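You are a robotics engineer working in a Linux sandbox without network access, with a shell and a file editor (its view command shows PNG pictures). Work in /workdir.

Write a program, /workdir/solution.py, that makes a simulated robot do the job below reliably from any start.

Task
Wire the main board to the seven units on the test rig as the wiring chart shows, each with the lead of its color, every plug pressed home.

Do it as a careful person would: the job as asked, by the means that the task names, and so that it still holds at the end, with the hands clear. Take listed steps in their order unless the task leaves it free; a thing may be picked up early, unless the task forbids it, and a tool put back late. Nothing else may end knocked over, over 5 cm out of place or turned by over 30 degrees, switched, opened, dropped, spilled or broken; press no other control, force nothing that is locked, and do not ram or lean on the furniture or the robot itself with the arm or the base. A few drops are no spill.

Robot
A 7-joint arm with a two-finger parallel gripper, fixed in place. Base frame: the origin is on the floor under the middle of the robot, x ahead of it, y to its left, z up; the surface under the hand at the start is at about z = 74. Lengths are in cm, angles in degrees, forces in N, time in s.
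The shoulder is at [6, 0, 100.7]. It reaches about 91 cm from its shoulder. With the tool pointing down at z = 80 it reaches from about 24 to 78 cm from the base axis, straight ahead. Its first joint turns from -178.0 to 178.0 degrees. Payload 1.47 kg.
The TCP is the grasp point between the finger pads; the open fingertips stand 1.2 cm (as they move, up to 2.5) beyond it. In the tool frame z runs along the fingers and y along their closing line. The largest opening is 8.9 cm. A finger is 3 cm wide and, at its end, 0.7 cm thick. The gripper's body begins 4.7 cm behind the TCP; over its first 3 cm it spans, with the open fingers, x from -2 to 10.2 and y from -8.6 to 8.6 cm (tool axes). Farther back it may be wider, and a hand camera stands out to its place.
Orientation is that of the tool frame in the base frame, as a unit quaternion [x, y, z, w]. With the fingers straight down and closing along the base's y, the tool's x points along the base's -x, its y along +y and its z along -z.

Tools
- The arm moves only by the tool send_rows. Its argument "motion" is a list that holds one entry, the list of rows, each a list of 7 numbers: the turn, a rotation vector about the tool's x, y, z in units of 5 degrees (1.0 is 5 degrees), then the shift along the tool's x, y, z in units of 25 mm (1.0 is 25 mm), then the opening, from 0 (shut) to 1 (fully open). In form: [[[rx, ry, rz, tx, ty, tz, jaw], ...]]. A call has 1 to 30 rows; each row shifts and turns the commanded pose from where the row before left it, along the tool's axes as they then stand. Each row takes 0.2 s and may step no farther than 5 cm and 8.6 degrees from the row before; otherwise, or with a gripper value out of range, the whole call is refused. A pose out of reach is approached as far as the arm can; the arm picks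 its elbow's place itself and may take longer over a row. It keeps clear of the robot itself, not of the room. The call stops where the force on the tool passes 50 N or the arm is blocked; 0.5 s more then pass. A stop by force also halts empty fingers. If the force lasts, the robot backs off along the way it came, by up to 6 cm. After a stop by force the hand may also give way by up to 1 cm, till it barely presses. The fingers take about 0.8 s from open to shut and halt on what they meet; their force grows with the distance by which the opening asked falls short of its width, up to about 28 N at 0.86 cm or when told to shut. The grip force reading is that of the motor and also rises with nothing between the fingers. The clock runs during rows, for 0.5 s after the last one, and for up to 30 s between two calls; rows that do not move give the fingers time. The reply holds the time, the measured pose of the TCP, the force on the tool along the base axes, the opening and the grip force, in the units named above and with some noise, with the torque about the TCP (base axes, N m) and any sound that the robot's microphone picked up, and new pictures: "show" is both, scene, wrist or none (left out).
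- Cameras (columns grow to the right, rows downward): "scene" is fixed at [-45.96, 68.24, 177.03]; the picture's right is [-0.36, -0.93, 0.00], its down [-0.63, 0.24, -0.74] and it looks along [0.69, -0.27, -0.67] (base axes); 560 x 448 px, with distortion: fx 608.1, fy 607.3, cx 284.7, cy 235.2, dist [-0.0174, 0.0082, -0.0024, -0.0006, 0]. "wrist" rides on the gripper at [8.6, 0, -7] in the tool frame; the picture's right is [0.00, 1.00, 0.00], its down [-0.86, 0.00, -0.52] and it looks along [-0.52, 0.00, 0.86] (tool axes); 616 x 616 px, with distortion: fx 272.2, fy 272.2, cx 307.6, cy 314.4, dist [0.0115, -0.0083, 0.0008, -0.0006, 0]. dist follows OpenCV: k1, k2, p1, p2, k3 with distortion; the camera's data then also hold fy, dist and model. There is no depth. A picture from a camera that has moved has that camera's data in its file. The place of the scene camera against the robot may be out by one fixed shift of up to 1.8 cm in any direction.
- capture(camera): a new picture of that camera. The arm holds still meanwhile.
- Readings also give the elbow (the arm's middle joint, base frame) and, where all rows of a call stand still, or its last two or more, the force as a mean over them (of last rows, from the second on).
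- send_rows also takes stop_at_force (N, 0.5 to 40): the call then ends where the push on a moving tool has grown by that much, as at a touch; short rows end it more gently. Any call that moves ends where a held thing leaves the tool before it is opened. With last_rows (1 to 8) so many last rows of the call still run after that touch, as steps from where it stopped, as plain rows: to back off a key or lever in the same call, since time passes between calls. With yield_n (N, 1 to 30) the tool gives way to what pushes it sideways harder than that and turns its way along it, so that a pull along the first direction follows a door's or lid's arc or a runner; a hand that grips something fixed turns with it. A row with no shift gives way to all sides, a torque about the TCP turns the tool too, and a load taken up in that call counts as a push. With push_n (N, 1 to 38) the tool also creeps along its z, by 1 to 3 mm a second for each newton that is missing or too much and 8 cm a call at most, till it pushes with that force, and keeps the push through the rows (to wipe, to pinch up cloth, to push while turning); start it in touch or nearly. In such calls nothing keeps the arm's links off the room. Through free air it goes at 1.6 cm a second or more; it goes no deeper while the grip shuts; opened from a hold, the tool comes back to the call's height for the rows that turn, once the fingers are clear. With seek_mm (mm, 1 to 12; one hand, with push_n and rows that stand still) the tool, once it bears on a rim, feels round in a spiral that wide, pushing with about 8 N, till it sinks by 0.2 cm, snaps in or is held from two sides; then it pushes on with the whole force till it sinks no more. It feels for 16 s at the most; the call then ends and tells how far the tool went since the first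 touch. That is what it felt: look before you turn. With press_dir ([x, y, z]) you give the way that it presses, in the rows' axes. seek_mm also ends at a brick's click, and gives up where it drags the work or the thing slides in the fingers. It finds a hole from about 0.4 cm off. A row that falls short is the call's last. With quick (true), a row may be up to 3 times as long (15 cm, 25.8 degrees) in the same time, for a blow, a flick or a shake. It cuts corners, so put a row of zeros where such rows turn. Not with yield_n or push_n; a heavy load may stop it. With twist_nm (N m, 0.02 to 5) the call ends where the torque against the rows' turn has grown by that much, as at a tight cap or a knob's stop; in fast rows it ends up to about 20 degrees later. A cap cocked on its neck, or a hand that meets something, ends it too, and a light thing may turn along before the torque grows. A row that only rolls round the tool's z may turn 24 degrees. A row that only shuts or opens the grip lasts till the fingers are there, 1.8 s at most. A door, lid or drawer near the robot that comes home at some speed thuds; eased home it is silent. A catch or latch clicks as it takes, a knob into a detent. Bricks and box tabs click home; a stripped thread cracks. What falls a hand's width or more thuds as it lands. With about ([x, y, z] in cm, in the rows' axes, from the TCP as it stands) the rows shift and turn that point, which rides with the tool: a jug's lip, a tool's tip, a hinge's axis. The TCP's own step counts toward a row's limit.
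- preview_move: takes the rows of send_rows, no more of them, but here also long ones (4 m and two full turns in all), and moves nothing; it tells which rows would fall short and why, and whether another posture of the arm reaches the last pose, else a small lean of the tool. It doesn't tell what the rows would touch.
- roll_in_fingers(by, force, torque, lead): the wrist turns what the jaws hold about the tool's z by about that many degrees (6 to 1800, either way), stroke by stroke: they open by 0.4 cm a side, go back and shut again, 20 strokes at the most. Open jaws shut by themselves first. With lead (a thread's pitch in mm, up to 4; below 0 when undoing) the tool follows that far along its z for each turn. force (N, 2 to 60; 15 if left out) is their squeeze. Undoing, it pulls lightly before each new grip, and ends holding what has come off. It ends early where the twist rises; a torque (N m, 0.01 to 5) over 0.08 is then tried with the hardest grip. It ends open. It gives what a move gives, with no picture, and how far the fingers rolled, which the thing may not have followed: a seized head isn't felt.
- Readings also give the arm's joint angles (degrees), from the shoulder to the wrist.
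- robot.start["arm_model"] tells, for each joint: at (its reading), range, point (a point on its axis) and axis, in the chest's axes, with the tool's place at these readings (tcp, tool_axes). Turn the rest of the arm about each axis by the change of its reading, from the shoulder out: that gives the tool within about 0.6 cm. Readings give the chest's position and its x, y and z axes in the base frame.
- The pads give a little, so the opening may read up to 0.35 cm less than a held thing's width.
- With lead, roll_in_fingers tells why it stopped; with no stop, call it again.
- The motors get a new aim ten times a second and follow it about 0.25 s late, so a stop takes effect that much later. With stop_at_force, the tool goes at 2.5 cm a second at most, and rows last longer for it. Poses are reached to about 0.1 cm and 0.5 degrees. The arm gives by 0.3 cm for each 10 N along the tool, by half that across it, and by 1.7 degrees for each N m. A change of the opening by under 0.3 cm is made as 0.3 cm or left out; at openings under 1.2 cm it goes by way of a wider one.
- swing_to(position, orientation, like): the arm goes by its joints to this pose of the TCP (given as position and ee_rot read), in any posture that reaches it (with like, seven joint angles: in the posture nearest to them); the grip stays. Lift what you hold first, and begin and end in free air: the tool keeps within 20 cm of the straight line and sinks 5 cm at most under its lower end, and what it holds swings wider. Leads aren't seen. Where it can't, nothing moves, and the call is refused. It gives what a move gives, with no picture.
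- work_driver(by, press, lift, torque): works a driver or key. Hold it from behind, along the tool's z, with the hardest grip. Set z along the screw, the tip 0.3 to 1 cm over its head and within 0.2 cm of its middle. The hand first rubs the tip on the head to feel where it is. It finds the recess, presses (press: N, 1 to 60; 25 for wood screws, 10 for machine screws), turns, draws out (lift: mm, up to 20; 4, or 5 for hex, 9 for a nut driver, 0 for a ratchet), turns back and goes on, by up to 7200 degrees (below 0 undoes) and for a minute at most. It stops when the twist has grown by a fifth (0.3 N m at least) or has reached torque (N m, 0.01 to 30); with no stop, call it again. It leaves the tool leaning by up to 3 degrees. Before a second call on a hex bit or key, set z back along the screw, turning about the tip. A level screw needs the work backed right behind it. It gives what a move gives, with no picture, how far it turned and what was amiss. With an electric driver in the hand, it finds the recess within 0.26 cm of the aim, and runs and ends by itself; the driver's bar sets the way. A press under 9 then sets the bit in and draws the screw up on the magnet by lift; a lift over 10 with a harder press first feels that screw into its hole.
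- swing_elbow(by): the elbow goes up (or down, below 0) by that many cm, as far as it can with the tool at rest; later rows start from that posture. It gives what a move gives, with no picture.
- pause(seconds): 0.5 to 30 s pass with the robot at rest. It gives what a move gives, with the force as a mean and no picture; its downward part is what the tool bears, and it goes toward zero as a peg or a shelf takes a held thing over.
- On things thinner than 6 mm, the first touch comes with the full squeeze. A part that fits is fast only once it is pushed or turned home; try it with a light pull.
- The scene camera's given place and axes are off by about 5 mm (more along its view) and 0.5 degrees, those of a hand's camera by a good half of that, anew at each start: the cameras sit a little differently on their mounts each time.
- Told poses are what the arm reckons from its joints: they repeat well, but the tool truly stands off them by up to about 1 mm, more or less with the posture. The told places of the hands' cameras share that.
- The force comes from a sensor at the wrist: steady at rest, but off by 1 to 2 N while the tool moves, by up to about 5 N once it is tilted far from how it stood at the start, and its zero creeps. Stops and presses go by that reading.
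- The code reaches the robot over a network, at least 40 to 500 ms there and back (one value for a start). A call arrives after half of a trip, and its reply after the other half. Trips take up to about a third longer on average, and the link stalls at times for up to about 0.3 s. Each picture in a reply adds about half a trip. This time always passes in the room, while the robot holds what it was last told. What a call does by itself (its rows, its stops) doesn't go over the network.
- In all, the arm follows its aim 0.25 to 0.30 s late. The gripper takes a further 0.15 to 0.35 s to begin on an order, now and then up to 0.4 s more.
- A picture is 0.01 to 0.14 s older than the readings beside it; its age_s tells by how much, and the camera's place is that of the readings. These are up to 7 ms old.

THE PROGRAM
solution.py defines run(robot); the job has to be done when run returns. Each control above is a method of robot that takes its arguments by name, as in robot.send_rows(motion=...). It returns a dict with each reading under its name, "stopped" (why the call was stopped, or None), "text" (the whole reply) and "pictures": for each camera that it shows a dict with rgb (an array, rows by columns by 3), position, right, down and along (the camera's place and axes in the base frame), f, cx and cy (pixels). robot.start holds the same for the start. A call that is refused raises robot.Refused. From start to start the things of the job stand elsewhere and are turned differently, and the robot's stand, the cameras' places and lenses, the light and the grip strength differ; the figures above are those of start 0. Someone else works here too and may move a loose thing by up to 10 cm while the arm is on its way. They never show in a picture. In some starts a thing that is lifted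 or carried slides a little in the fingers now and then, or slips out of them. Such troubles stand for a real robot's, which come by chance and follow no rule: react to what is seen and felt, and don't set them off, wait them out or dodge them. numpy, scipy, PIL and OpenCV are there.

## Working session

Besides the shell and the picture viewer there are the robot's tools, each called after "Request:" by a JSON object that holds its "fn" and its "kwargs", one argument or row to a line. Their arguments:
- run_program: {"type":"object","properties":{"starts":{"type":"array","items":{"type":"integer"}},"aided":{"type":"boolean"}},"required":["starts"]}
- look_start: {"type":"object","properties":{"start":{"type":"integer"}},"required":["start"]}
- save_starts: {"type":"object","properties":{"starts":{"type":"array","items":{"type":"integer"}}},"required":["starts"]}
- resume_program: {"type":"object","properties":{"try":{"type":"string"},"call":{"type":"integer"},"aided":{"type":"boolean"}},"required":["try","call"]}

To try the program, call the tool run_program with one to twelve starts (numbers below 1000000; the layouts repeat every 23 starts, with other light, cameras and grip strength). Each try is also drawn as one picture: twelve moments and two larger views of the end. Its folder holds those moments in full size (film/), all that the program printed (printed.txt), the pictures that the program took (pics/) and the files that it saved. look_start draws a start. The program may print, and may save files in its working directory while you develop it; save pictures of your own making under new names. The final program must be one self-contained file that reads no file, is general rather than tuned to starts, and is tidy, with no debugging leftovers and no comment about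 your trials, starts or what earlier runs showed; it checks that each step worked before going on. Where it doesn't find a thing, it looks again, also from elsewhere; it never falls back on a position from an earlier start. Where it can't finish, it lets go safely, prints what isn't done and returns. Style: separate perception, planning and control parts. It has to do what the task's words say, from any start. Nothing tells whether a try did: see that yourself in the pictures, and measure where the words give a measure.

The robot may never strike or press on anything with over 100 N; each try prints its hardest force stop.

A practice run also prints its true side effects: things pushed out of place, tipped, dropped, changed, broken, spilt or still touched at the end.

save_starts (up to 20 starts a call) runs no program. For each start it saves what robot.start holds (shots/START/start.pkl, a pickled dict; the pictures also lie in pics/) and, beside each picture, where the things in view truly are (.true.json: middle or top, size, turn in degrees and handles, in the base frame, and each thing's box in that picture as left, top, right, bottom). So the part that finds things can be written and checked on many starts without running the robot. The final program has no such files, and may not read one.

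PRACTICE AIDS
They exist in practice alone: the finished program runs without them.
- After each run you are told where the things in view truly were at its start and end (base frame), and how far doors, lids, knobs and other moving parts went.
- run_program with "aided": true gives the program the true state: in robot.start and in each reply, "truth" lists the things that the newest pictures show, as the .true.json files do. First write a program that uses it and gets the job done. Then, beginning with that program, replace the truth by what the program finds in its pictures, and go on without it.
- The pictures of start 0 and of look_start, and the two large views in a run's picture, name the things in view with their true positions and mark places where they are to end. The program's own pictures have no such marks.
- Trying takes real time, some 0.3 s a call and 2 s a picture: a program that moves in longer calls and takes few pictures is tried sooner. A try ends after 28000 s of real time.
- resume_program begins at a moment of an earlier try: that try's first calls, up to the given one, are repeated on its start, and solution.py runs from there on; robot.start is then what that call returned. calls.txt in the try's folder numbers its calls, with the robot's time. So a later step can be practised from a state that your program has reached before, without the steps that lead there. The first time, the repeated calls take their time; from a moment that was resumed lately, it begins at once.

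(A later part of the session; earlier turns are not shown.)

```bash
cd /workdir && cat src/c_kin.py src/c_plan.py
```

```text
# ---------------------------------------------------------------- planning: the arm

# Spheres that cover wrist, gripper body and camera, in the tool frame: x, y, z, radius.
HAND = np.array([[0, 0, -25, 4.2], [0, 0, -20, 4.0], [0, 0, -15, 4.0], [0, 2.3, -10.5, 3.2], [0, -2.3, -10.5, 3.2],
                 [0, 3.4, -6.3, 2.2], [0, -3.4, -6.3, 2.2], [0, 0, -6.5, 2.2], [9.0, 0, -7.8, 2.2], [6.0, 0, -10.0, 1.2]])
# Spheres that cover one finger; y counts outward from its pad.
FINGER = np.array([[x, 0.35, z, 0.35] for x in (-1.2, -0.4, 0.4, 1.2) for z in (2.15, 1.3, 0.4)] +
                  [[x, y, z, r] for x in (-0.8, 0.8) for y, z, r in ((0.7, -0.8, 0.7), (1.0, -2.2, 0.9), (2.0, -3.8, 1.3))])
FINGER_REACH, FINGER_WIDTH = 2.45, 3.0
MAST = np.array([-8.0, 21.5])       # where a post rises from the robot's stand


class Kinematics:
    """The arm's model; every method works on a batch of postures (degrees)."""

    def __init__(self, start):
        model = start["arm_model"]
        chest = Pose(np.array(start["chest position"], float), np.array(start["chest axes"], float).T)
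        self.zero = np.array(model["at"], float)
        self.low, self.high = np.array(model["range"], float).T
        self.points = chest.out(model["point"])
        self.axes = unit(np.array(model["axis"], float) @ chest.R.T)
        self.cross = np.array([np.cross(np.eye(3), axis) for axis in self.axes])
        self.tool = Pose(chest.out(model["tcp"]),
                         from_rotvec(rotvec(chest.R @ np.array(model["tool_axes"], float).T)))

    def forward(self, q):
        """Tool positions and rotations, and each joint's point and axis."""
        count = len(q)
        angles = np.radians(q - self.zero)[:, :, None, None]
        joints = np.eye(3) + np.sin(angles) * self.cross + (1 - np.cos(angles)) * (self.cross @ self.cross)
        R, shift = np.tile(np.eye(3), (count, 1, 1)), np.zeros((count, 3))
        points, directions = np.empty((count, 7, 3)), np.empty((count, 7, 3))
        for i in range(7):
            points[:, i], directions[:, i] = R @ self.points[i] + shift, R @ self.axes[i]
            R = R @ joints[:, i]
            shift = points[:, i] - R @ self.points[i]
        return R @ self.tool.p + shift, R @ self.tool.R, points, directions

    def inverse(self, pose, q, rounds):
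        """Least joint motion from q to the pose, as the arm itself resolves it; also the miss in cm."""
        for remaining in range(rounds, -1, -1):
            p, R, points, directions = self.forward(q)
            error = np.hstack([(pose.p - p) / 30, rotvec(pose.R @ R.transpose(0, 2, 1))])
            if not remaining:
                return q, 30 * np.linalg.norm(error, axis=1)
            Jt = np.concatenate([np.cross(directions, p[:, None] - points) / 30, directions], axis=2)
            step = (Jt @ np.linalg.solve(Jt.transpose(0, 2, 1) @ Jt + 1e-3 * np.eye(6), error[..., None]))[..., 0]
            step *= np.minimum(1, 0.4 / (np.abs(step).max(axis=1, keepdims=True) + 1e-9))
            q = np.clip(q + np.degrees(step), self.low, self.high)

    def postures(self, pose, near):
        """A spread of distinct postures that reach the pose."""
        bearing = heading(pose.p - self.points[0])
        seeds = [near] + [[wrap(bearing - swivel * side), side * (20 + 0.5 * abs(swivel)), swivel * side, 100,
                           roll, pitch, spin]
                          for swivel in (-60, -30, 0, 30, 60) for side in (1, -1)
                          for roll, pitch in ((0, 70), (80, 70), (-80, 70), (150, 30), (-150, 30))
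                          for spin in (-110, 0, 110)]
        q, miss = self.inverse(pose, np.array(seeds, float), 22)
        kept = []
        for posture in q[miss < 0.05]:
            if all(np.abs(posture - other).max() > 12 for other in kept):
                kept.append(posture)
        return np.array(kept).reshape(-1, 7)

    def spheres(self, q):
        """Centres and radii of spheres that cover elbow, forearm, wrist and hand."""
        p, R, points, a = self.forward(q)
        elbow, wrist = points[:, 3], points[:, 5]
        links = [(elbow, 5.5), (elbow - 6 * a[:, 3], 5.5), (wrist - 25 * a[:, 4], 5.0),
                 (wrist - 25 * a[:, 4] - 6 * a[:, 3], 5.0), (wrist - 17 * a[:, 4], 4.8),
                 (wrist - 9 * a[:, 4] - 3 * a[:, 5], 4.5), (wrist + a[:, 5], 4.0), (wrist - 4.5 * a[:, 5], 4.2)]
        hand = p[:, None] + HAND[:, :3] @ R.transpose(0, 2, 1)
        return (np.concatenate([np.stack([c for c, _ in links], axis=1), hand], axis=1),
                np.r_[[r for _, r in links], HAND[:, 3]])

    def self_clearance(self, centres, radii):
        """The gap between the arm's outer parts and its own column, stand and upper arm."""
        shoulder, outer, size = self.points[0], centres[:, 6:], radii[6:]
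        nearest = shoulder + UP * np.clip(outer[..., 2:] - shoulder[2], -100, 0)
        column = np.linalg.norm(outer - nearest, axis=2) - size - 9.0
        limb = centres[:, :1] - shoulder
        share = np.clip(((outer - shoulder) * limb).sum(2) / (limb ** 2).sum(2), 0, 1)
        upper = np.linalg.norm(outer - shoulder - share[..., None] * limb, axis=2) - size - 7.5
        hand = np.linalg.norm(centres[:, 11:, None] - centres[:, None, 2:6], axis=3) - radii[11:, None] - radii[2:6]
        mast = np.linalg.norm(centres[..., :2] - MAST, axis=2) - radii - 4.5
        return np.minimum.reduce([np.minimum(column, upper).min(axis=1), mast.min(axis=1), hand.min(axis=(1, 2)) + 1.0])


class Room:
    """What the arm must keep off: the bench top and a set of boxes."""

    def __init__(self, boxes=()):
        self.boxes = dict(boxes)

    def put(self, name, frame, low, high):
        low, high = np.array(low, float), np.array(high, float)
        self.boxes[name] = (Pose(frame.out((low + high) / 2), frame.R), (high - low) / 2)

    def box_gap(self, points):
        gap = np.full(points.shape[:-1], np.inf)
        for frame, half in self.boxes.values():
            beyond = np.abs(frame.into(points)) - half
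            gap = np.minimum(gap, np.linalg.norm(np.maximum(beyond, 0), axis=-1) + np.minimum(beyond.max(axis=-1), 0))
        return gap

    def gap(self, points):
        return np.minimum(points[..., 2] - BENCH_Z, self.box_gap(points))

    def hand_gap(self, tool, opening):
        """The clearance of the hand and its fingers at this pose and opening."""
        finger = FINGER + [0, opening / 2, 0, 0]
        spheres = np.vstack([HAND + [0, 0, 0, 0.2], finger, finger * [1, -1, 1, 1]])
        return float((self.gap(tool.out(spheres[:, :3])) - spheres[:, 3]).min())


class Planner:
    """Chooses postures in which a tool path stays reachable and clear, and ways to get into them."""

    def __init__(self, kinematics, room):
        self.kinematics, self.room = kinematics, room
        self.arches = Room()    # where connected cords stand; only a hand that plugs in may go there
        self.random = np.random.default_rng(0)

    def margin(self, q):
        """The smallest reserve of each posture, in cm or what counts as much; below 0 is unsafe."""
        model = self.kinematics
        centres, radii = model.spheres(q)
        gaps = self.room.gap(centres) - radii
        hand = gaps[:, -len(HAND):].min(axis=1)
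        limits = np.minimum(q - model.low, model.high - q).min(axis=1)
        return np.minimum.reduce([gaps[:, :-len(HAND)].min(axis=1) - 2.0, np.where(hand < 0, hand - 2, np.inf),
                                  model.self_clearance(centres, radii) - 2.0, (limits - 2) / 3, (q[:, 3] - 25) / 4])

    def follow(self, q, start, waypoints):
        """The margins when the tool goes along the waypoints from each of the postures q."""
        worst, q = np.full(len(q), np.inf), q.copy()
        for pose in subdivide(start, waypoints, 4.0, 10.0):
            live = worst >= -2
            if not live.any():
                break
            before = q[live]
            q[live], miss = self.kinematics.inverse(pose, before, 3)
            jump = np.abs(q[live] - before).max(axis=1)
            worst[live] = np.minimum.reduce([worst[live], self.margin(q[live]), np.where(miss > 0.3, -9, np.inf),
                                             (50 - jump) / 5])
        return worst

    def starts(self, now, waypoints, reserve):
        """Postures at the first waypoint from which the rest can be followed, the best first."""
        q = self.kinematics.postures(waypoints[0], now)
        if not len(q):
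            return q
        margins = np.minimum(self.margin(q), self.follow(q, waypoints[0], waypoints[1:]))
        elbow = self.kinematics.forward(q)[2][:, 3, 2] - self.kinematics.points[0, 2]
        worth = np.minimum(margins, 3.0) + np.minimum(elbow, 20) / 12 - np.abs(q - now).max(axis=1) / 100
        return q[[index for index in np.argsort(-worth) if margins[index] >= reserve]]

    def swing_margin(self, starts, goals):
        """The margins of straight joint moves, which must stay high and near the straight line."""
        shares = np.linspace(0, 1, 15)[:, None, None]
        q = (starts + shares * (goals - starts)).reshape(-1, 7)
        tips = self.kinematics.forward(q)[0].reshape(len(shares), -1, 3)
        astray = np.linalg.norm(tips - tips[0] - shares * (tips[-1] - tips[0]), axis=2)
        sunk = np.minimum(tips[0, :, 2], tips[-1, :, 2]) - tips[..., 2]
        centres, radii = self.kinematics.spheres(q)
        low = (np.minimum(self.room.gap(centres) - 4, self.arches.gap(centres) - 1) - radii).min(axis=1)
        margins = np.array([np.minimum(self.margin(q), low).reshape(len(shares), -1),
                            self.room.gap(tips) - 8, 16 - astray, 3.5 - sunk])
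        return (margins[:, 1:] - np.minimum(margins[:, :1], 0) * (1.5 - 1.5 * shares[1:, 0])).min(axis=(0, 1))

    def swings(self, now, goal):
        """Postures to swing through in order to reach the goal; empty if no safe way is found."""
        if self.swing_margin(now[None], goal[None])[0] >= 0:
            return [goal]
        for stops, spread in ((1, 15), (1, 35), (2, 20), (2, 40)):
            shares = np.linspace(0, 1, stops + 2)[:, None, None]
            chains = now + shares * (goal - now) + np.zeros((1, 300, 7))
            chains[1:-1] += self.random.normal(0, spread, (1, 300, 7)) + self.random.normal(0, 8, (stops, 300, 7))
            safe = np.minimum.reduce([self.swing_margin(a, b) for a, b in zip(chains, chains[1:])]) >= 0
            safe &= (chains[1:-1, :, 3] < 145).all(axis=0)
            if safe.any():
                lengths = np.abs(np.diff(chains, axis=0)).max(axis=2).sum(axis=0)
                return list(chains[1:, np.argmin(np.where(safe, lengths, np.inf))])
        return []


# ---------------------------------------------------------------- planning: looks, grips and ways

CAMERA = np.array([8.6, 0.0, -7.0])     # the hand camera's place in the tool frame
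CAMERA_DIP = 31.1                       # the angle between its view and the fingers
CORD_HEIGHT = 19.0                      # from this height on the fingers are clear of the cords' arches
TRAVEL_HEIGHT = 25.0                    # the tool crosses the bench this high
HANG_HEIGHT = 30.0                      # a plug held this high lifts the lead's other plug off the bench
PIN_TIP = (ROUND_BODY[2] + PIN_LENGTH) * UP

# `plug` is the plug's pose with its x toward the camera, and `hold` the tool's pose in that frame.
Grip = namedtuple("Grip", "plug hold width opening")
# How far the tool may lean from square to a plug and be set back toward its cord; how high it stays over the bench.
Manner = namedtuple("Manner", "leans backs floor")


def gaze(target, distance, side, tilt, slant=0.0, above=10.0, roll=0.0):
    """The tool pose from which the camera sees the target `above` degrees over the picture's middle.

    The camera is on the hand's `side` (a heading) and stands `tilt` degrees out that way from the target's
    vertical, and `slant` degrees across; `roll` turns the hand about the line of sight."""
    def leaning(degrees):
        return -UP * np.cos(np.radians(degrees)) - level(side) * np.sin(np.radians(degrees))

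    R = axes(leaning(tilt + above - CAMERA_DIP), level(side))
    swing = Pose(target, turn(level(side), slant) @ turn(leaning(tilt), roll))
    return swing @ Pose(-distance * leaning(tilt) - R @ CAMERA, R)


def raised(tool):
    return tool.moved(UP * max(BENCH_Z + TRAVEL_HEIGHT - tool.p[2], 0))


def stereo_ways(target, side):
    """Pairs of tool poses that see the target from two directions, the handiest first."""
    for distance, aside in itertools.product((21, 28, 35), (0, 40, -40, 90, -90, 180)):
        for tilt, slants in itertools.product((-12, 10, -30), ((-22, 22), (-40, 0), (40, 0))):
            yield [gaze(target, distance, side + aside, tilt, slant) for slant in slants]


def hold(depth, lean):
    """The tool in the frame of a plug `depth` thick: it leans back over the cord, fingers behind the front face."""
    R = turn([0, 1, 0], lean - 90)
    corner = np.array([0.22 - depth / 2, 0, ROUND_BODY[2] - 0.25 - FINGER_WIDTH * np.cos(np.radians(lean))])
    return Pose(corner + FINGER_WIDTH / 2 * R[:, 0] - FINGER_REACH * R[:, 2], R)


def grips(lead, plug, manner, room):
    """The grips on a plug for which the hand has room, the best first."""
    (leans, backs, floor), found = manner, []
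    for back, quarter, twist, (rank, lean) in itertools.product(backs, range(4), (0, 12, -12, 25, -25), enumerate(leans)):
        depth, width = 2 * np.roll(lead.body[:2], quarter)
        frame = plug.turned(UP, 90 * quarter + twist)
        relative = hold(depth, lean).moved(-back * UP)
        slope = abs(frame.R[2, 1])
        if (frame @ relative).R[2, 2] > -0.25 or slope > 0.6 or frame.R[2, 0] < -0.3:
            continue
        for play, least in itertools.product((1.6, 0.9, 0.5), (-0.5, 0.0, 0.3)):
            tips = (frame @ relative).out([[x, y * (width + play + 1.4) / 2, FINGER_REACH] for x in (-1.5, 1.5) for y in (-1, 1)])
            lift = max((BENCH_Z + floor - tips[:, 2].min()) / max(frame.R[2, 0], 0.4), least)
            grip = Grip(frame, relative.moved([lift, 0, 0]), width, width + play)
            if lift < floor + 0.25 and room.hand_gap(frame @ grip.hold, grip.opening) > 0.05:
                found.append((0.3 * rank + abs(twist) / 10 + max(lift, 4 * lift) + 2 * slope + 1.6 - play + back, grip))
                break
    return [grip for _, grip in sorted(found, key=lambda item: item[0])]


def squared(grip, tool):
    """The grip as it stands once the fingers have shut at this pose, centring the plug and squaring it up."""
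    plug = tool.inverse() @ grip.plug
    along = unit(plug.R[:, 2] * [1, 0, 1])
    plug = Pose(plug.p * [1, 0, 1], axes(along, np.cross([0, 1, 0], along)))
    return grip._replace(plug=tool @ plug, hold=plug.inverse())


def to_plug_in(plug):
    """How to take a plug that is to be pushed in. A reared plug's cord curves up, and the palm must clear it."""
    dip = -np.degrees(np.arcsin(plug.R[2, 2]))
    best = 68 if dip < 3 else np.clip(48 + dip / 2, 53, 68)
    return Manner([lean for lean in best + np.array([0, -6, 6, -12, -18, 12]) if 46 < lean < 75], (0,), 0.17)


def to_carry(over_cords):
    """How to take a plug that is only carried, with the fingers clear of a cord beside it if need be."""
    return Manner((20, 0, 40, 60), (0, 0.7, 1.3), 0.55 if over_cords else 0.17)


def overhangs(socket, side, room):
    """Whether the hand, with its camera toward `side`, would lean over the plug in the next socket."""
    neighbour = socket + int(np.sign(level(side)[0]))
    return abs(level(side)[0]) > 0.6 and neighbour // COUNT == socket // COUNT and neighbour in room.boxes


def seats(rig, socket, lead, grip, sides, room, careful):
    """The plug's poses in a socket for which the hand has room, with the camera toward each of `sides`."""
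    for side in sides:
        if lead.body is FLAT_BODY and side % 180 != (0 if grip.width > 1.5 else 90):
            continue
        seat = rig @ Pose(SOCKETS[socket] + UP * lead.body[2], plug_axes(side, 90))
        if not (careful and overhangs(socket, side, room)) and all(
                room.hand_gap(seat @ grip.hold, grip.width + play) > 0.05 for play in (0, 0.8)):
            yield seat


def seated_grips(rig, lead, socket, room):
    """The grips on a plug that stands in its socket, from the front if possible."""
    others = Room({name: box for name, box in room.boxes.items() if name != socket})
    for side, lean in itertools.product((-90, -60, -120, 0, 180, 90), (50, 58, 66) if socket < COUNT else (68, 62, 74)):
        depth, width = 2 * np.roll(lead.body[:2], 1 if side % 180 else 0)
        grip = Grip(None, hold(depth, lean).moved(-0.2 * UP), width, 2.7)
        for seat in seats(rig, socket, lead, grip, [side], others, True):
            yield grip._replace(plug=seat)


def attitude(plug):
    """The heading toward which a plug tips, and how far it dips."""
    yaw = heading(plug.R[:, 1]) + 90
    return yaw, float(np.degrees(np.arctan2(-plug.R[2, 2], plug.R[:, 2] @ level(yaw))))


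def upright(plug):
    return plug.R[2, 2] < -0.75


def sweep(stops):
    """Plug poses through stops given as position, heading and dip, which all change evenly."""
    poses = [Pose(stops[0][0], plug_axes(*stops[0][1:]))]
    for first, second in zip(stops, stops[1:]):
        count = int(np.ceil((abs(second[1] - first[1]) + abs(second[2] - first[2]) + 1) / 35))
        for share in np.arange(1, count + 1) / count:
            place, yaw, dip = (a + share * (b - a) for a, b in zip(first, second))
            poses.append(Pose(place, plug_axes(yaw, dip)))
    return poses


def turns(start, goal):
    """The goal heading as reached from the start by the short and, unless it is far, by the long way round."""
    short = wrap(goal - start)
    return [start + short] + ([start + short - np.sign(short) * 360] if abs(short) > 90 else [])


def above(place, height):
    return np.r_[place[:2], BENCH_Z + height]


def hoist(rig, plug, tail):
    """Stops that lift a plug till its lead hangs free, without dragging its `tail` far, and take it to the front."""
    yaw, dip = attitude(plug)
    over = plug.p + 0.55 * (tail - plug.p)
    along, away, _ = rig.into(over)
    if on_rig(rig, tail):
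        height, route = HANG_HEIGHT + 8, [(along, -14)]
    else:
        along = np.sign(along) * max(abs(along), 31)
        height, route = HANG_HEIGHT, [(along, away), (np.sign(along) * 29, -12)] if away > -7 else []
    return ([(plug.p + 5 * UP, yaw, dip), (above(over, height - 5), yaw, 25), (above(over, height), yaw, 25)]
            + [(rig.out([*place, height]), yaw, 25) for place in route])


def laying_ways(rig, first_stops, outward, landing, last_stops):
    """Ways that set a hanging lead's free plug down at `landing` and draw the cord out toward `outward`."""
    yaw, place = first_stops[-1][1], rig.out([*landing, 0]) + 7 * outward * rig.R[:, 0]
    for drawing in turns(yaw, heading(outward * rig.R[:, 0])):
        yield sweep(first_stops + [(above(place, HANG_HEIGHT), drawing, 25), (above(place, HANG_HEIGHT - 7), drawing, 25)]
                    + last_stops(drawing))


def ways_to_board(rig, lead, grip, first_stops, room, careful):
    """Ways into the board's socket that leave the other plug lying in front of the rig."""
    along = SOCKETS[lead.board, 0]
    outer = int(np.sign(along)) or 1
    either = abs(along) < 8 and (not along or lead.board - outer not in room.boxes)
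    for swing, outward in itertools.product((0, 30, 60, 90), (outer, -outer) if either else (outer,)):
        for seat in seats(rig, lead.board, lead, grip, [-90 + outward * (90 - swing)], room, careful):
            def last_stops(drawing):
                yaw = drawing + wrap(attitude(seat)[0] - drawing + outward) - outward
                return [(rig.out([along - 3 * outward, -9, 17]), (drawing + yaw) / 2, 55), (seat.p + 7 * UP, yaw, 90)]

            for way in laying_ways(rig, first_stops, outward, (along - 18 * outward, -16.5), last_stops):
                yield way + [seat]


def lying(rig, lead, grip, place):
    """The middle of the held plug just before it lies on the bench at a place in the rig's frame."""
    return rig.out([*place, lead.body[:2].sum() - grip.width / 2 + 0.15])


def ways_to_bench(rig, lead, grip, first_stops):
    """Ways that lay the whole lead out along the free strip in front of the rig."""
    for outward in (-1, 1):
        end = lying(rig, lead, grip, (13 * outward, -13.5))
        yield from laying_ways(rig, first_stops, outward, (-19 * outward, -12),
                               lambda drawing: [(end + 4 * UP, drawing, 0), (end, drawing, 0)])


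def ways_aside(rig, lead, grip, anchor):
    """Ways that lay the free plug of a lead that is seated in `anchor` on another part of the strip."""
    yaw, dip = attitude(grip.plug)
    start, base = grip.plug.p, SOCKETS[anchor]
    places = [(base[0] + across, -14 + base[1] / 3) for across in (-15, 15, -7, 7)]
    for end in sorted((lying(rig, lead, grip, place) for place in places if abs(place[0]) < 21),
                      key=lambda end: abs(np.linalg.norm(end - start) - 14)):
        goal = yaw + wrap(heading(end - rig.out(base)) - yaw)
        height = 17 if on_rig(rig, start) else 6
        yield sweep([(above(start, height), yaw, dip), (above(end, height), goal, 15), (end + 2 * UP, goal, 0), (end, goal, 0)])


def ways_on_edge(rig, grip, anchor):
    """Ways that stand a flat plug up in front of the socket `anchor`, so that it comes to lie on its narrow side."""
    yaw, dip = attitude(grip.plug)
    along = rig.R[:, 0]
    untwisting = 1 if (rig.out(SOCKETS[anchor]) - grip.plug.p) @ along > 0 else -1
    for outward in (untwisting, -untwisting):
        pin = rig.out(SOCKETS[anchor] * [1, 0.3, 0] + [-EDGE[1] * outward, -EDGE[2], 0.45])
        goal = yaw + wrap(heading(outward * along) - yaw)
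        end = Pose(pin, turn(along, -EDGE[0]) @ plug_axes(goal, 90)).at(-PIN_TIP)
        yield sweep([(grip.plug.p + 4 * UP, yaw, dip), (above((grip.plug.p + end.p) / 2, 11), (yaw + goal) / 2, 65),
                     (above(end.p, 10), goal, 90)]) + [end.moved(3 * UP), end]


EDGE = [25, 0, 15.5]


def ways_across(rig, lead, grip, anchor, socket, room, careful):
    """Ways that take the free plug of a lead that is seated in `anchor` into its other socket.

    A careful hand does not lean back toward the anchor, which would loop the cord round it."""
    yaw, dip = attitude(grip.plug)
    toward = np.sign(SOCKETS[socket, 0] - SOCKETS[anchor, 0]) or 1
    sides = [-90 + toward * swing for swing in (0, 30, -30, 60, 90) + (() if careful else (-60, -90, 180))]
    for seat in seats(rig, socket, lead, grip, sides, room, careful):
        middle = (grip.plug.p + rig.out(SOCKETS[anchor]) + seat.p) / 3
        for goal in turns(yaw, attitude(seat)[0]):
            yield sweep([(grip.plug.p + 4 * UP, yaw, dip),
                         (above(0.6 * grip.plug.p + 0.4 * middle, 14), yaw + 0.15 * (goal - yaw), max(dip, 40)),
                         (above(middle, 19), yaw + 0.7 * (goal - yaw), 80),
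                         (above(seat.p, 17), goal, 90)]) + [seat]


def pressing_pose(seat, grip):
    """The tool's pose for the push: the plug tips back a little, which sets the gripped patch right over its pin."""
    return seat.at(PIN_TIP).turned([0, 1, 0], 3).at(-PIN_TIP) @ grip.hold


def winding(seat, grip, room, heights):
    """Tool poses that wind a held plug down over its seat, eight to a turn and as wide as there is room.

    A cord that crosses over the socket then slips off the plug's face instead of being pinched under it."""
    def gap(plug):
        return min(room.hand_gap(plug @ grip.hold, grip.width), room.gap(plug.p) - 1.1)

    for index, height in enumerate(heights):
        centre = seat.moved(UP * height)
        least = min(gap(centre) - 0.02, 0.25)
        wider = (centre.moved(share * min(1.0 + height / 5, 1.8) * level(45 * index)) for share in (1, 0.7, 0.4, 0))
        yield next(plug for plug in wider if gap(plug) >= least) @ grip.hold


def pecks():
    """Offsets along the plug's x and y at which its pin is tried on a socket, the likeliest first."""
    spots = [(0.2 * (along + across % 2 / 2), 0.17 * across) for along in range(-3, 4) for across in range(-2, 3)]
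    return sorted(spots, key=lambda spot: np.hypot(spot[0], 1.3 * spot[1]))[:23]


def withdrawal(tool, height=CORD_HEIGHT):
    """Back along the fingers from a plug that has been let go, till they are out of the cords, and up."""
    clear = tool.at([0, 0, -np.clip((BENCH_Z + height - tool.p[2]) / max(-tool.R[2, 2], 0.1), 0.3, 15)])
    return [clear, raised(clear)]


def tool_path(grip, way):
    """The tool's poses for taking the plug along its way and leaving it at the end."""
    path = [pose @ grip.hold for pose in way]
    return path + (withdrawal(path[-1]) if upright(way[-1]) else [raised(path[-1])])


def furnish(room, rig):
    """Enters the rig and the wall behind it."""
    room.put("plate", rig, [-22.6, -7.1, 0], [22.6, 14.1, 0.85])
    room.put("board", rig, [-14.1, -6.4, 0], [14.1, 2.5, 2.9])
    room.put("board sockets", rig, [-12.1, -1.3, 0], [12.1, 1.3, 3.8])
    room.put("units", rig, [-22.4, 3.5, 0], [22.4, 13.5, 3.45])
    room.put("motors", rig, [-21.5, 8.9, 0], [21.5, 13.5, 5.0])
    room.put("wall", rig, [-120, 44, 0], [120, 70, 120])


def in_detail(room, rig):
    """The room with the rig's parts entered one by one, for fingers that reach in among them."""
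    parts = Room({name: box for name, box in room.boxes.items() if name not in ("board sockets", "units", "motors")})
    parts.put("board", rig, [-14.1, -6.4, 0], [14.1, 2.3, 1.85])
    parts.put("labels", rig, [-22.4, 3.5, 0], [22.4, 5.4, 3.45])
    for along in (-6.2, 6.2):
        parts.put(("capacitors", along), rig, [along - 1.1, -5.4, 0], [along + 1.1, -4.4, 2.9])
    for socket, place in enumerate(SOCKETS):
        top = rig.at(place)
        parts.put(("socket", socket), top, [-1.3, -1.3, -3], [1.3, 1.3, 0])
        if socket >= COUNT:
            parts.put(("unit", socket), top, [-2.1, 1.8, -3], [2.1, 6.2, 0])
        if socket in room.boxes:
            parts.put(("cord", socket), top, [-0.9, -0.9, 3.3], [0.9, 0.9, 5.1])
    return parts


def put_chart(room, chart, doubt):
    room.put("chart", chart, [-21.3 - doubt, 0, -4], [21.3 + doubt, 30.3 + doubt, 0.3 + doubt])
    room.put("chart stand", Pose(chart.p, axes(UP, chart.R[:, 0])), [-21.3, 0, 0], [21.3, 24, 1])
    room.put("chart back", Pose(chart.p, axes(UP, chart.R[:, 0])), [-21.3, 12, 0], [21.3, 24, 22])


def put_arch(room, rig, lead):
    ends = SOCKETS[[lead.board, lead.unit], 0]
    room.put(lead.colour, rig, [ends.min() - 4, -2, 0], [ends.max() + 4, 13, 16])


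def put_plug(room, name, lead, plug):
    room.put(name, plug, -lead.body - BOOT_LENGTH * UP, lead.body + PIN_LENGTH * UP)
```

```bash
cd /workdir && cat src/d_arm.py
```

```text
# ---------------------------------------------------------------- control: the arm


class Setback(Exception):
    """A step did not go as planned; the caller looks again and retries."""


class Arm:
    """Sends moves to the robot and keeps its latest readings."""

    FULL_OPENING = 8.9
    # Pushes in N: a pin that has not begun to sink has missed; a plug is home; no push is harder.
    TRIAL_PUSH, HOME_PUSH, HARDEST_PUSH = 16.0, 20.0, 30.0
    # The turns in degrees by which a plug that sticks is rocked about its pin, one after the other.
    ROCKING = (-4, -4, -4, -4, 8, 6, 5, 5, -8)

    def __init__(self, robot, room):
        self.robot = robot
        self.planner = Planner(Kinematics(robot.start), room)
        self.opening = robot.start["width"]
        self.sounds = ""
        self.note(robot.start)

    def note(self, reply):
        self.pose = Pose(np.array(reply["position"], float), Rotation.from_quat(reply["ee_rot"]).as_matrix())
        self.q = np.array(reply["joint angles"], float)
        self.width = reply["width"]
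        self.sounds += str(reply.get("heard") or "")
        return reply

    def motion(self, steps):
        """The rows for steps that are each given in the tool's frame."""
        jaw = float(np.clip(self.opening / self.FULL_OPENING, 0, 1))
        return [[[*(np.degrees(rotvec(step.R)) / 5).tolist(), *(step.p / 2.5).tolist(), jaw] for step in steps]]

    def steps(self, poses):
        return [first.inverse() @ second for first, second in zip([self.pose] + poses, poses)]

    def send(self, steps, **options):
        """Runs one call; returns its reply. Only a touch that was asked for may end it early."""
        reply = self.note(self.robot.send_rows(motion=self.motion(steps), **options))
        if reply["stopped"] and not options:
            raise Setback(f"the arm was stopped: {reply['stopped']}")
        return reply

    def move(self, waypoints, step=4.5):
        """Goes through the waypoints in straight lines."""
        poses = subdivide(self.pose, waypoints, step, 8.0)
        for first in range(0, len(poses), 30):
            part = poses[first:first + 30]
            reply = self.send(self.steps(part))
            if apart(self.pose, part[-1]) > (0.3 if "out of reach" in reply["text"] else 2.5):
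                raise Setback("the arm fell short of its aim")

    def feel(self, goal, step, force):
        """Goes slowly toward a pose till the tool touches something; tells whether it did."""
        poses = subdivide(self.pose, [goal], step, 4.0)
        return any(self.send(self.steps(poses[first:first + 30]), stop_at_force=force)["stopped"]
                   for first in range(0, len(poses), 30))

    def can_follow(self, waypoints, reserve=0.0):
        """Whether the arm gets along the waypoints as it stands, by the planner's and by the robot's own reckoning."""
        return (self.planner.follow(self.q[None], self.pose, waypoints)[0] >= reserve
                and "would fall short" not in self.robot.preview_move(motion=self.motion(self.steps(waypoints[:30])))["text"])

    def nudge(self, shift, rock=0.0):
        """Shifts the commanded pose, which differs from the true one under load, and turns it about the tool's y.

        Returns the force felt then."""
        reply = self.send([Pose(self.pose.R.T @ shift, turn([0, 1, 0], rock))] + [STILL] * 3)
        return np.array(reply.get("mean force", reply["ft_force"]), float)

    def jaws(self, opening):
        self.opening = opening
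        self.send([STILL] * 2)

    def clasp(self, width):
        """Shuts the fingers little by little on something that is fixed, while the hand gives way to it."""
        rest = self.nudge(np.zeros(3))
        for self.opening in (*np.arange(self.width - 0.35, width - 0.7, -0.35), 0):
            reply = self.send([STILL] * 4, yield_n=3)
            if reply["stopped"] or np.linalg.norm(reply["ft_force"] - rest) > 15:
                raise Setback("something is in the way of the fingers")

    def picture(self, camera="wrist"):
        reply = self.robot.capture(camera=camera)
        self.sounds += str(reply.get("heard") or "")
        return reply["pictures"][camera]

    def press(self, tip, aim, toward, started=False):
        """Pushes a held plug's pin (`tip`, in the tool frame) down toward `aim`, step by step, and eases off again.

        Sideways forces are given way to, except along `toward` until the pin is in, since the plug could buckle in
        the fingers that way. A plug that sticks is rocked, and a pin that misses its socket is not pushed hard.
        With `started`, the pin is known to be in. Returns how far it sank after the first touch."""
        start, commanded, force = self.pose.p, np.zeros(3), np.zeros(3)
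        rest, heard, touch, sunk, rocks = self.nudge(np.zeros(3)), len(self.sounds), None, 0.0, list(self.ROCKING)
        while commanded[2] > -4 and self.pose.out(tip)[2] > aim[2] - 0.8:
            home = started or "snap" in self.sounds[heard:]
            if force[2] >= (self.HOME_PUSH if home else self.HARDEST_PUSH if sunk > 0.07 else self.TRIAL_PUSH):
                break
            rock = rocks.pop(0) if rocks and force[2] > self.HOME_PUSH else 0.0
            step = 0.02 * force * [1, 1, 0] - (self.pose.R @ (turn([0, 1, 0], rock) @ tip - tip) if rock else 0.25 * UP)
            if sunk < 0.3 and not home:
                step -= toward * (toward @ (0.02 * force + 0.8 * (self.pose.out(tip) - aim)))
            commanded += step
            force = self.nudge(step, rock) - rest
            if touch is None and force[2] > 2.5:
                touch = self.pose.out(tip)[2]
            sunk = 0.0 if touch is None else touch - self.pose.out(tip)[2]
        self.nudge(self.pose.p - start - commanded)
        return sunk

    def holds_fast(self):
        """Whether the held plug stands a light pull."""
        rest, height, pulled, force = self.nudge(np.zeros(3)), self.pose.p[2], 0.0, 0.0
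        while force < 3.5 and pulled < 0.6:
            pulled += 0.12
            force = (rest - self.nudge(0.12 * UP))[2]
        fast = force >= 3.5 and self.pose.p[2] < height + 0.15
        self.nudge(-pulled * UP)
        return fast

    def rise(self):
        """Goes up to the height for travel; a stretched arm draws in on the way."""
        top, inward = raised(self.pose), -6 * unit(self.pose.p * [1, 1, 0])
        if top.p[2] > self.pose.p[2] + 1:
            self.move([top if self.planner.follow(self.q[None], self.pose, [top])[0] > -2 else top.moved(inward)])

    def swing(self, posture):
        position, R = self.planner.kinematics.forward(posture[None])[:2]
        reply = self.note(self.robot.swing_to(position=position[0].tolist(), like=posture.tolist(),
                                              orientation=Rotation.from_matrix(R[0]).as_quat().tolist()))
        if reply["stopped"]:
            raise Setback(f"the arm was stopped: {reply['stopped']}")

    def reach(self, way, reserve=0.5):
        """Brings the tool to a way's first pose, in a posture that suits the rest; tells whether there is one."""
        turning, onward = angle_between(way[0].R, self.pose.R), way[1:] + [raised(way[-1])]
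        near = np.linalg.norm(way[0].p - self.pose.p) < 16 and turning < 70
        lead_in = [way[0]] if near else [raised(self.pose), raised(way[0]), way[0]]
        if turning < 110 and self.can_follow(lead_in + onward, 2.0):
            self.move(lead_in)
            return True
        for posture in self.planner.starts(self.q, [raised(way[0]), way[0]] + onward, reserve)[:4]:
            self.rise()
            try:
                stops = self.planner.swings(self.q, posture)
                for stop in stops:
                    self.swing(stop)
            except self.robot.Refused:
                continue
            if stops and self.can_follow([way[0]] + onward):
                self.move([way[0]])
                return True
        return False

    def reach_any(self, ways):
        """Goes to the start of the first of these ways that is clear and that the arm can follow, and returns it."""
        for way in ways:
            if min(room.hand_gap(pose, 3.0) for pose in way for room in (self.planner.room, self.planner.arches)) > 2:
                if self.reach(way):
                    return way
        raise Setback("the arm finds no pose from which to look")
```

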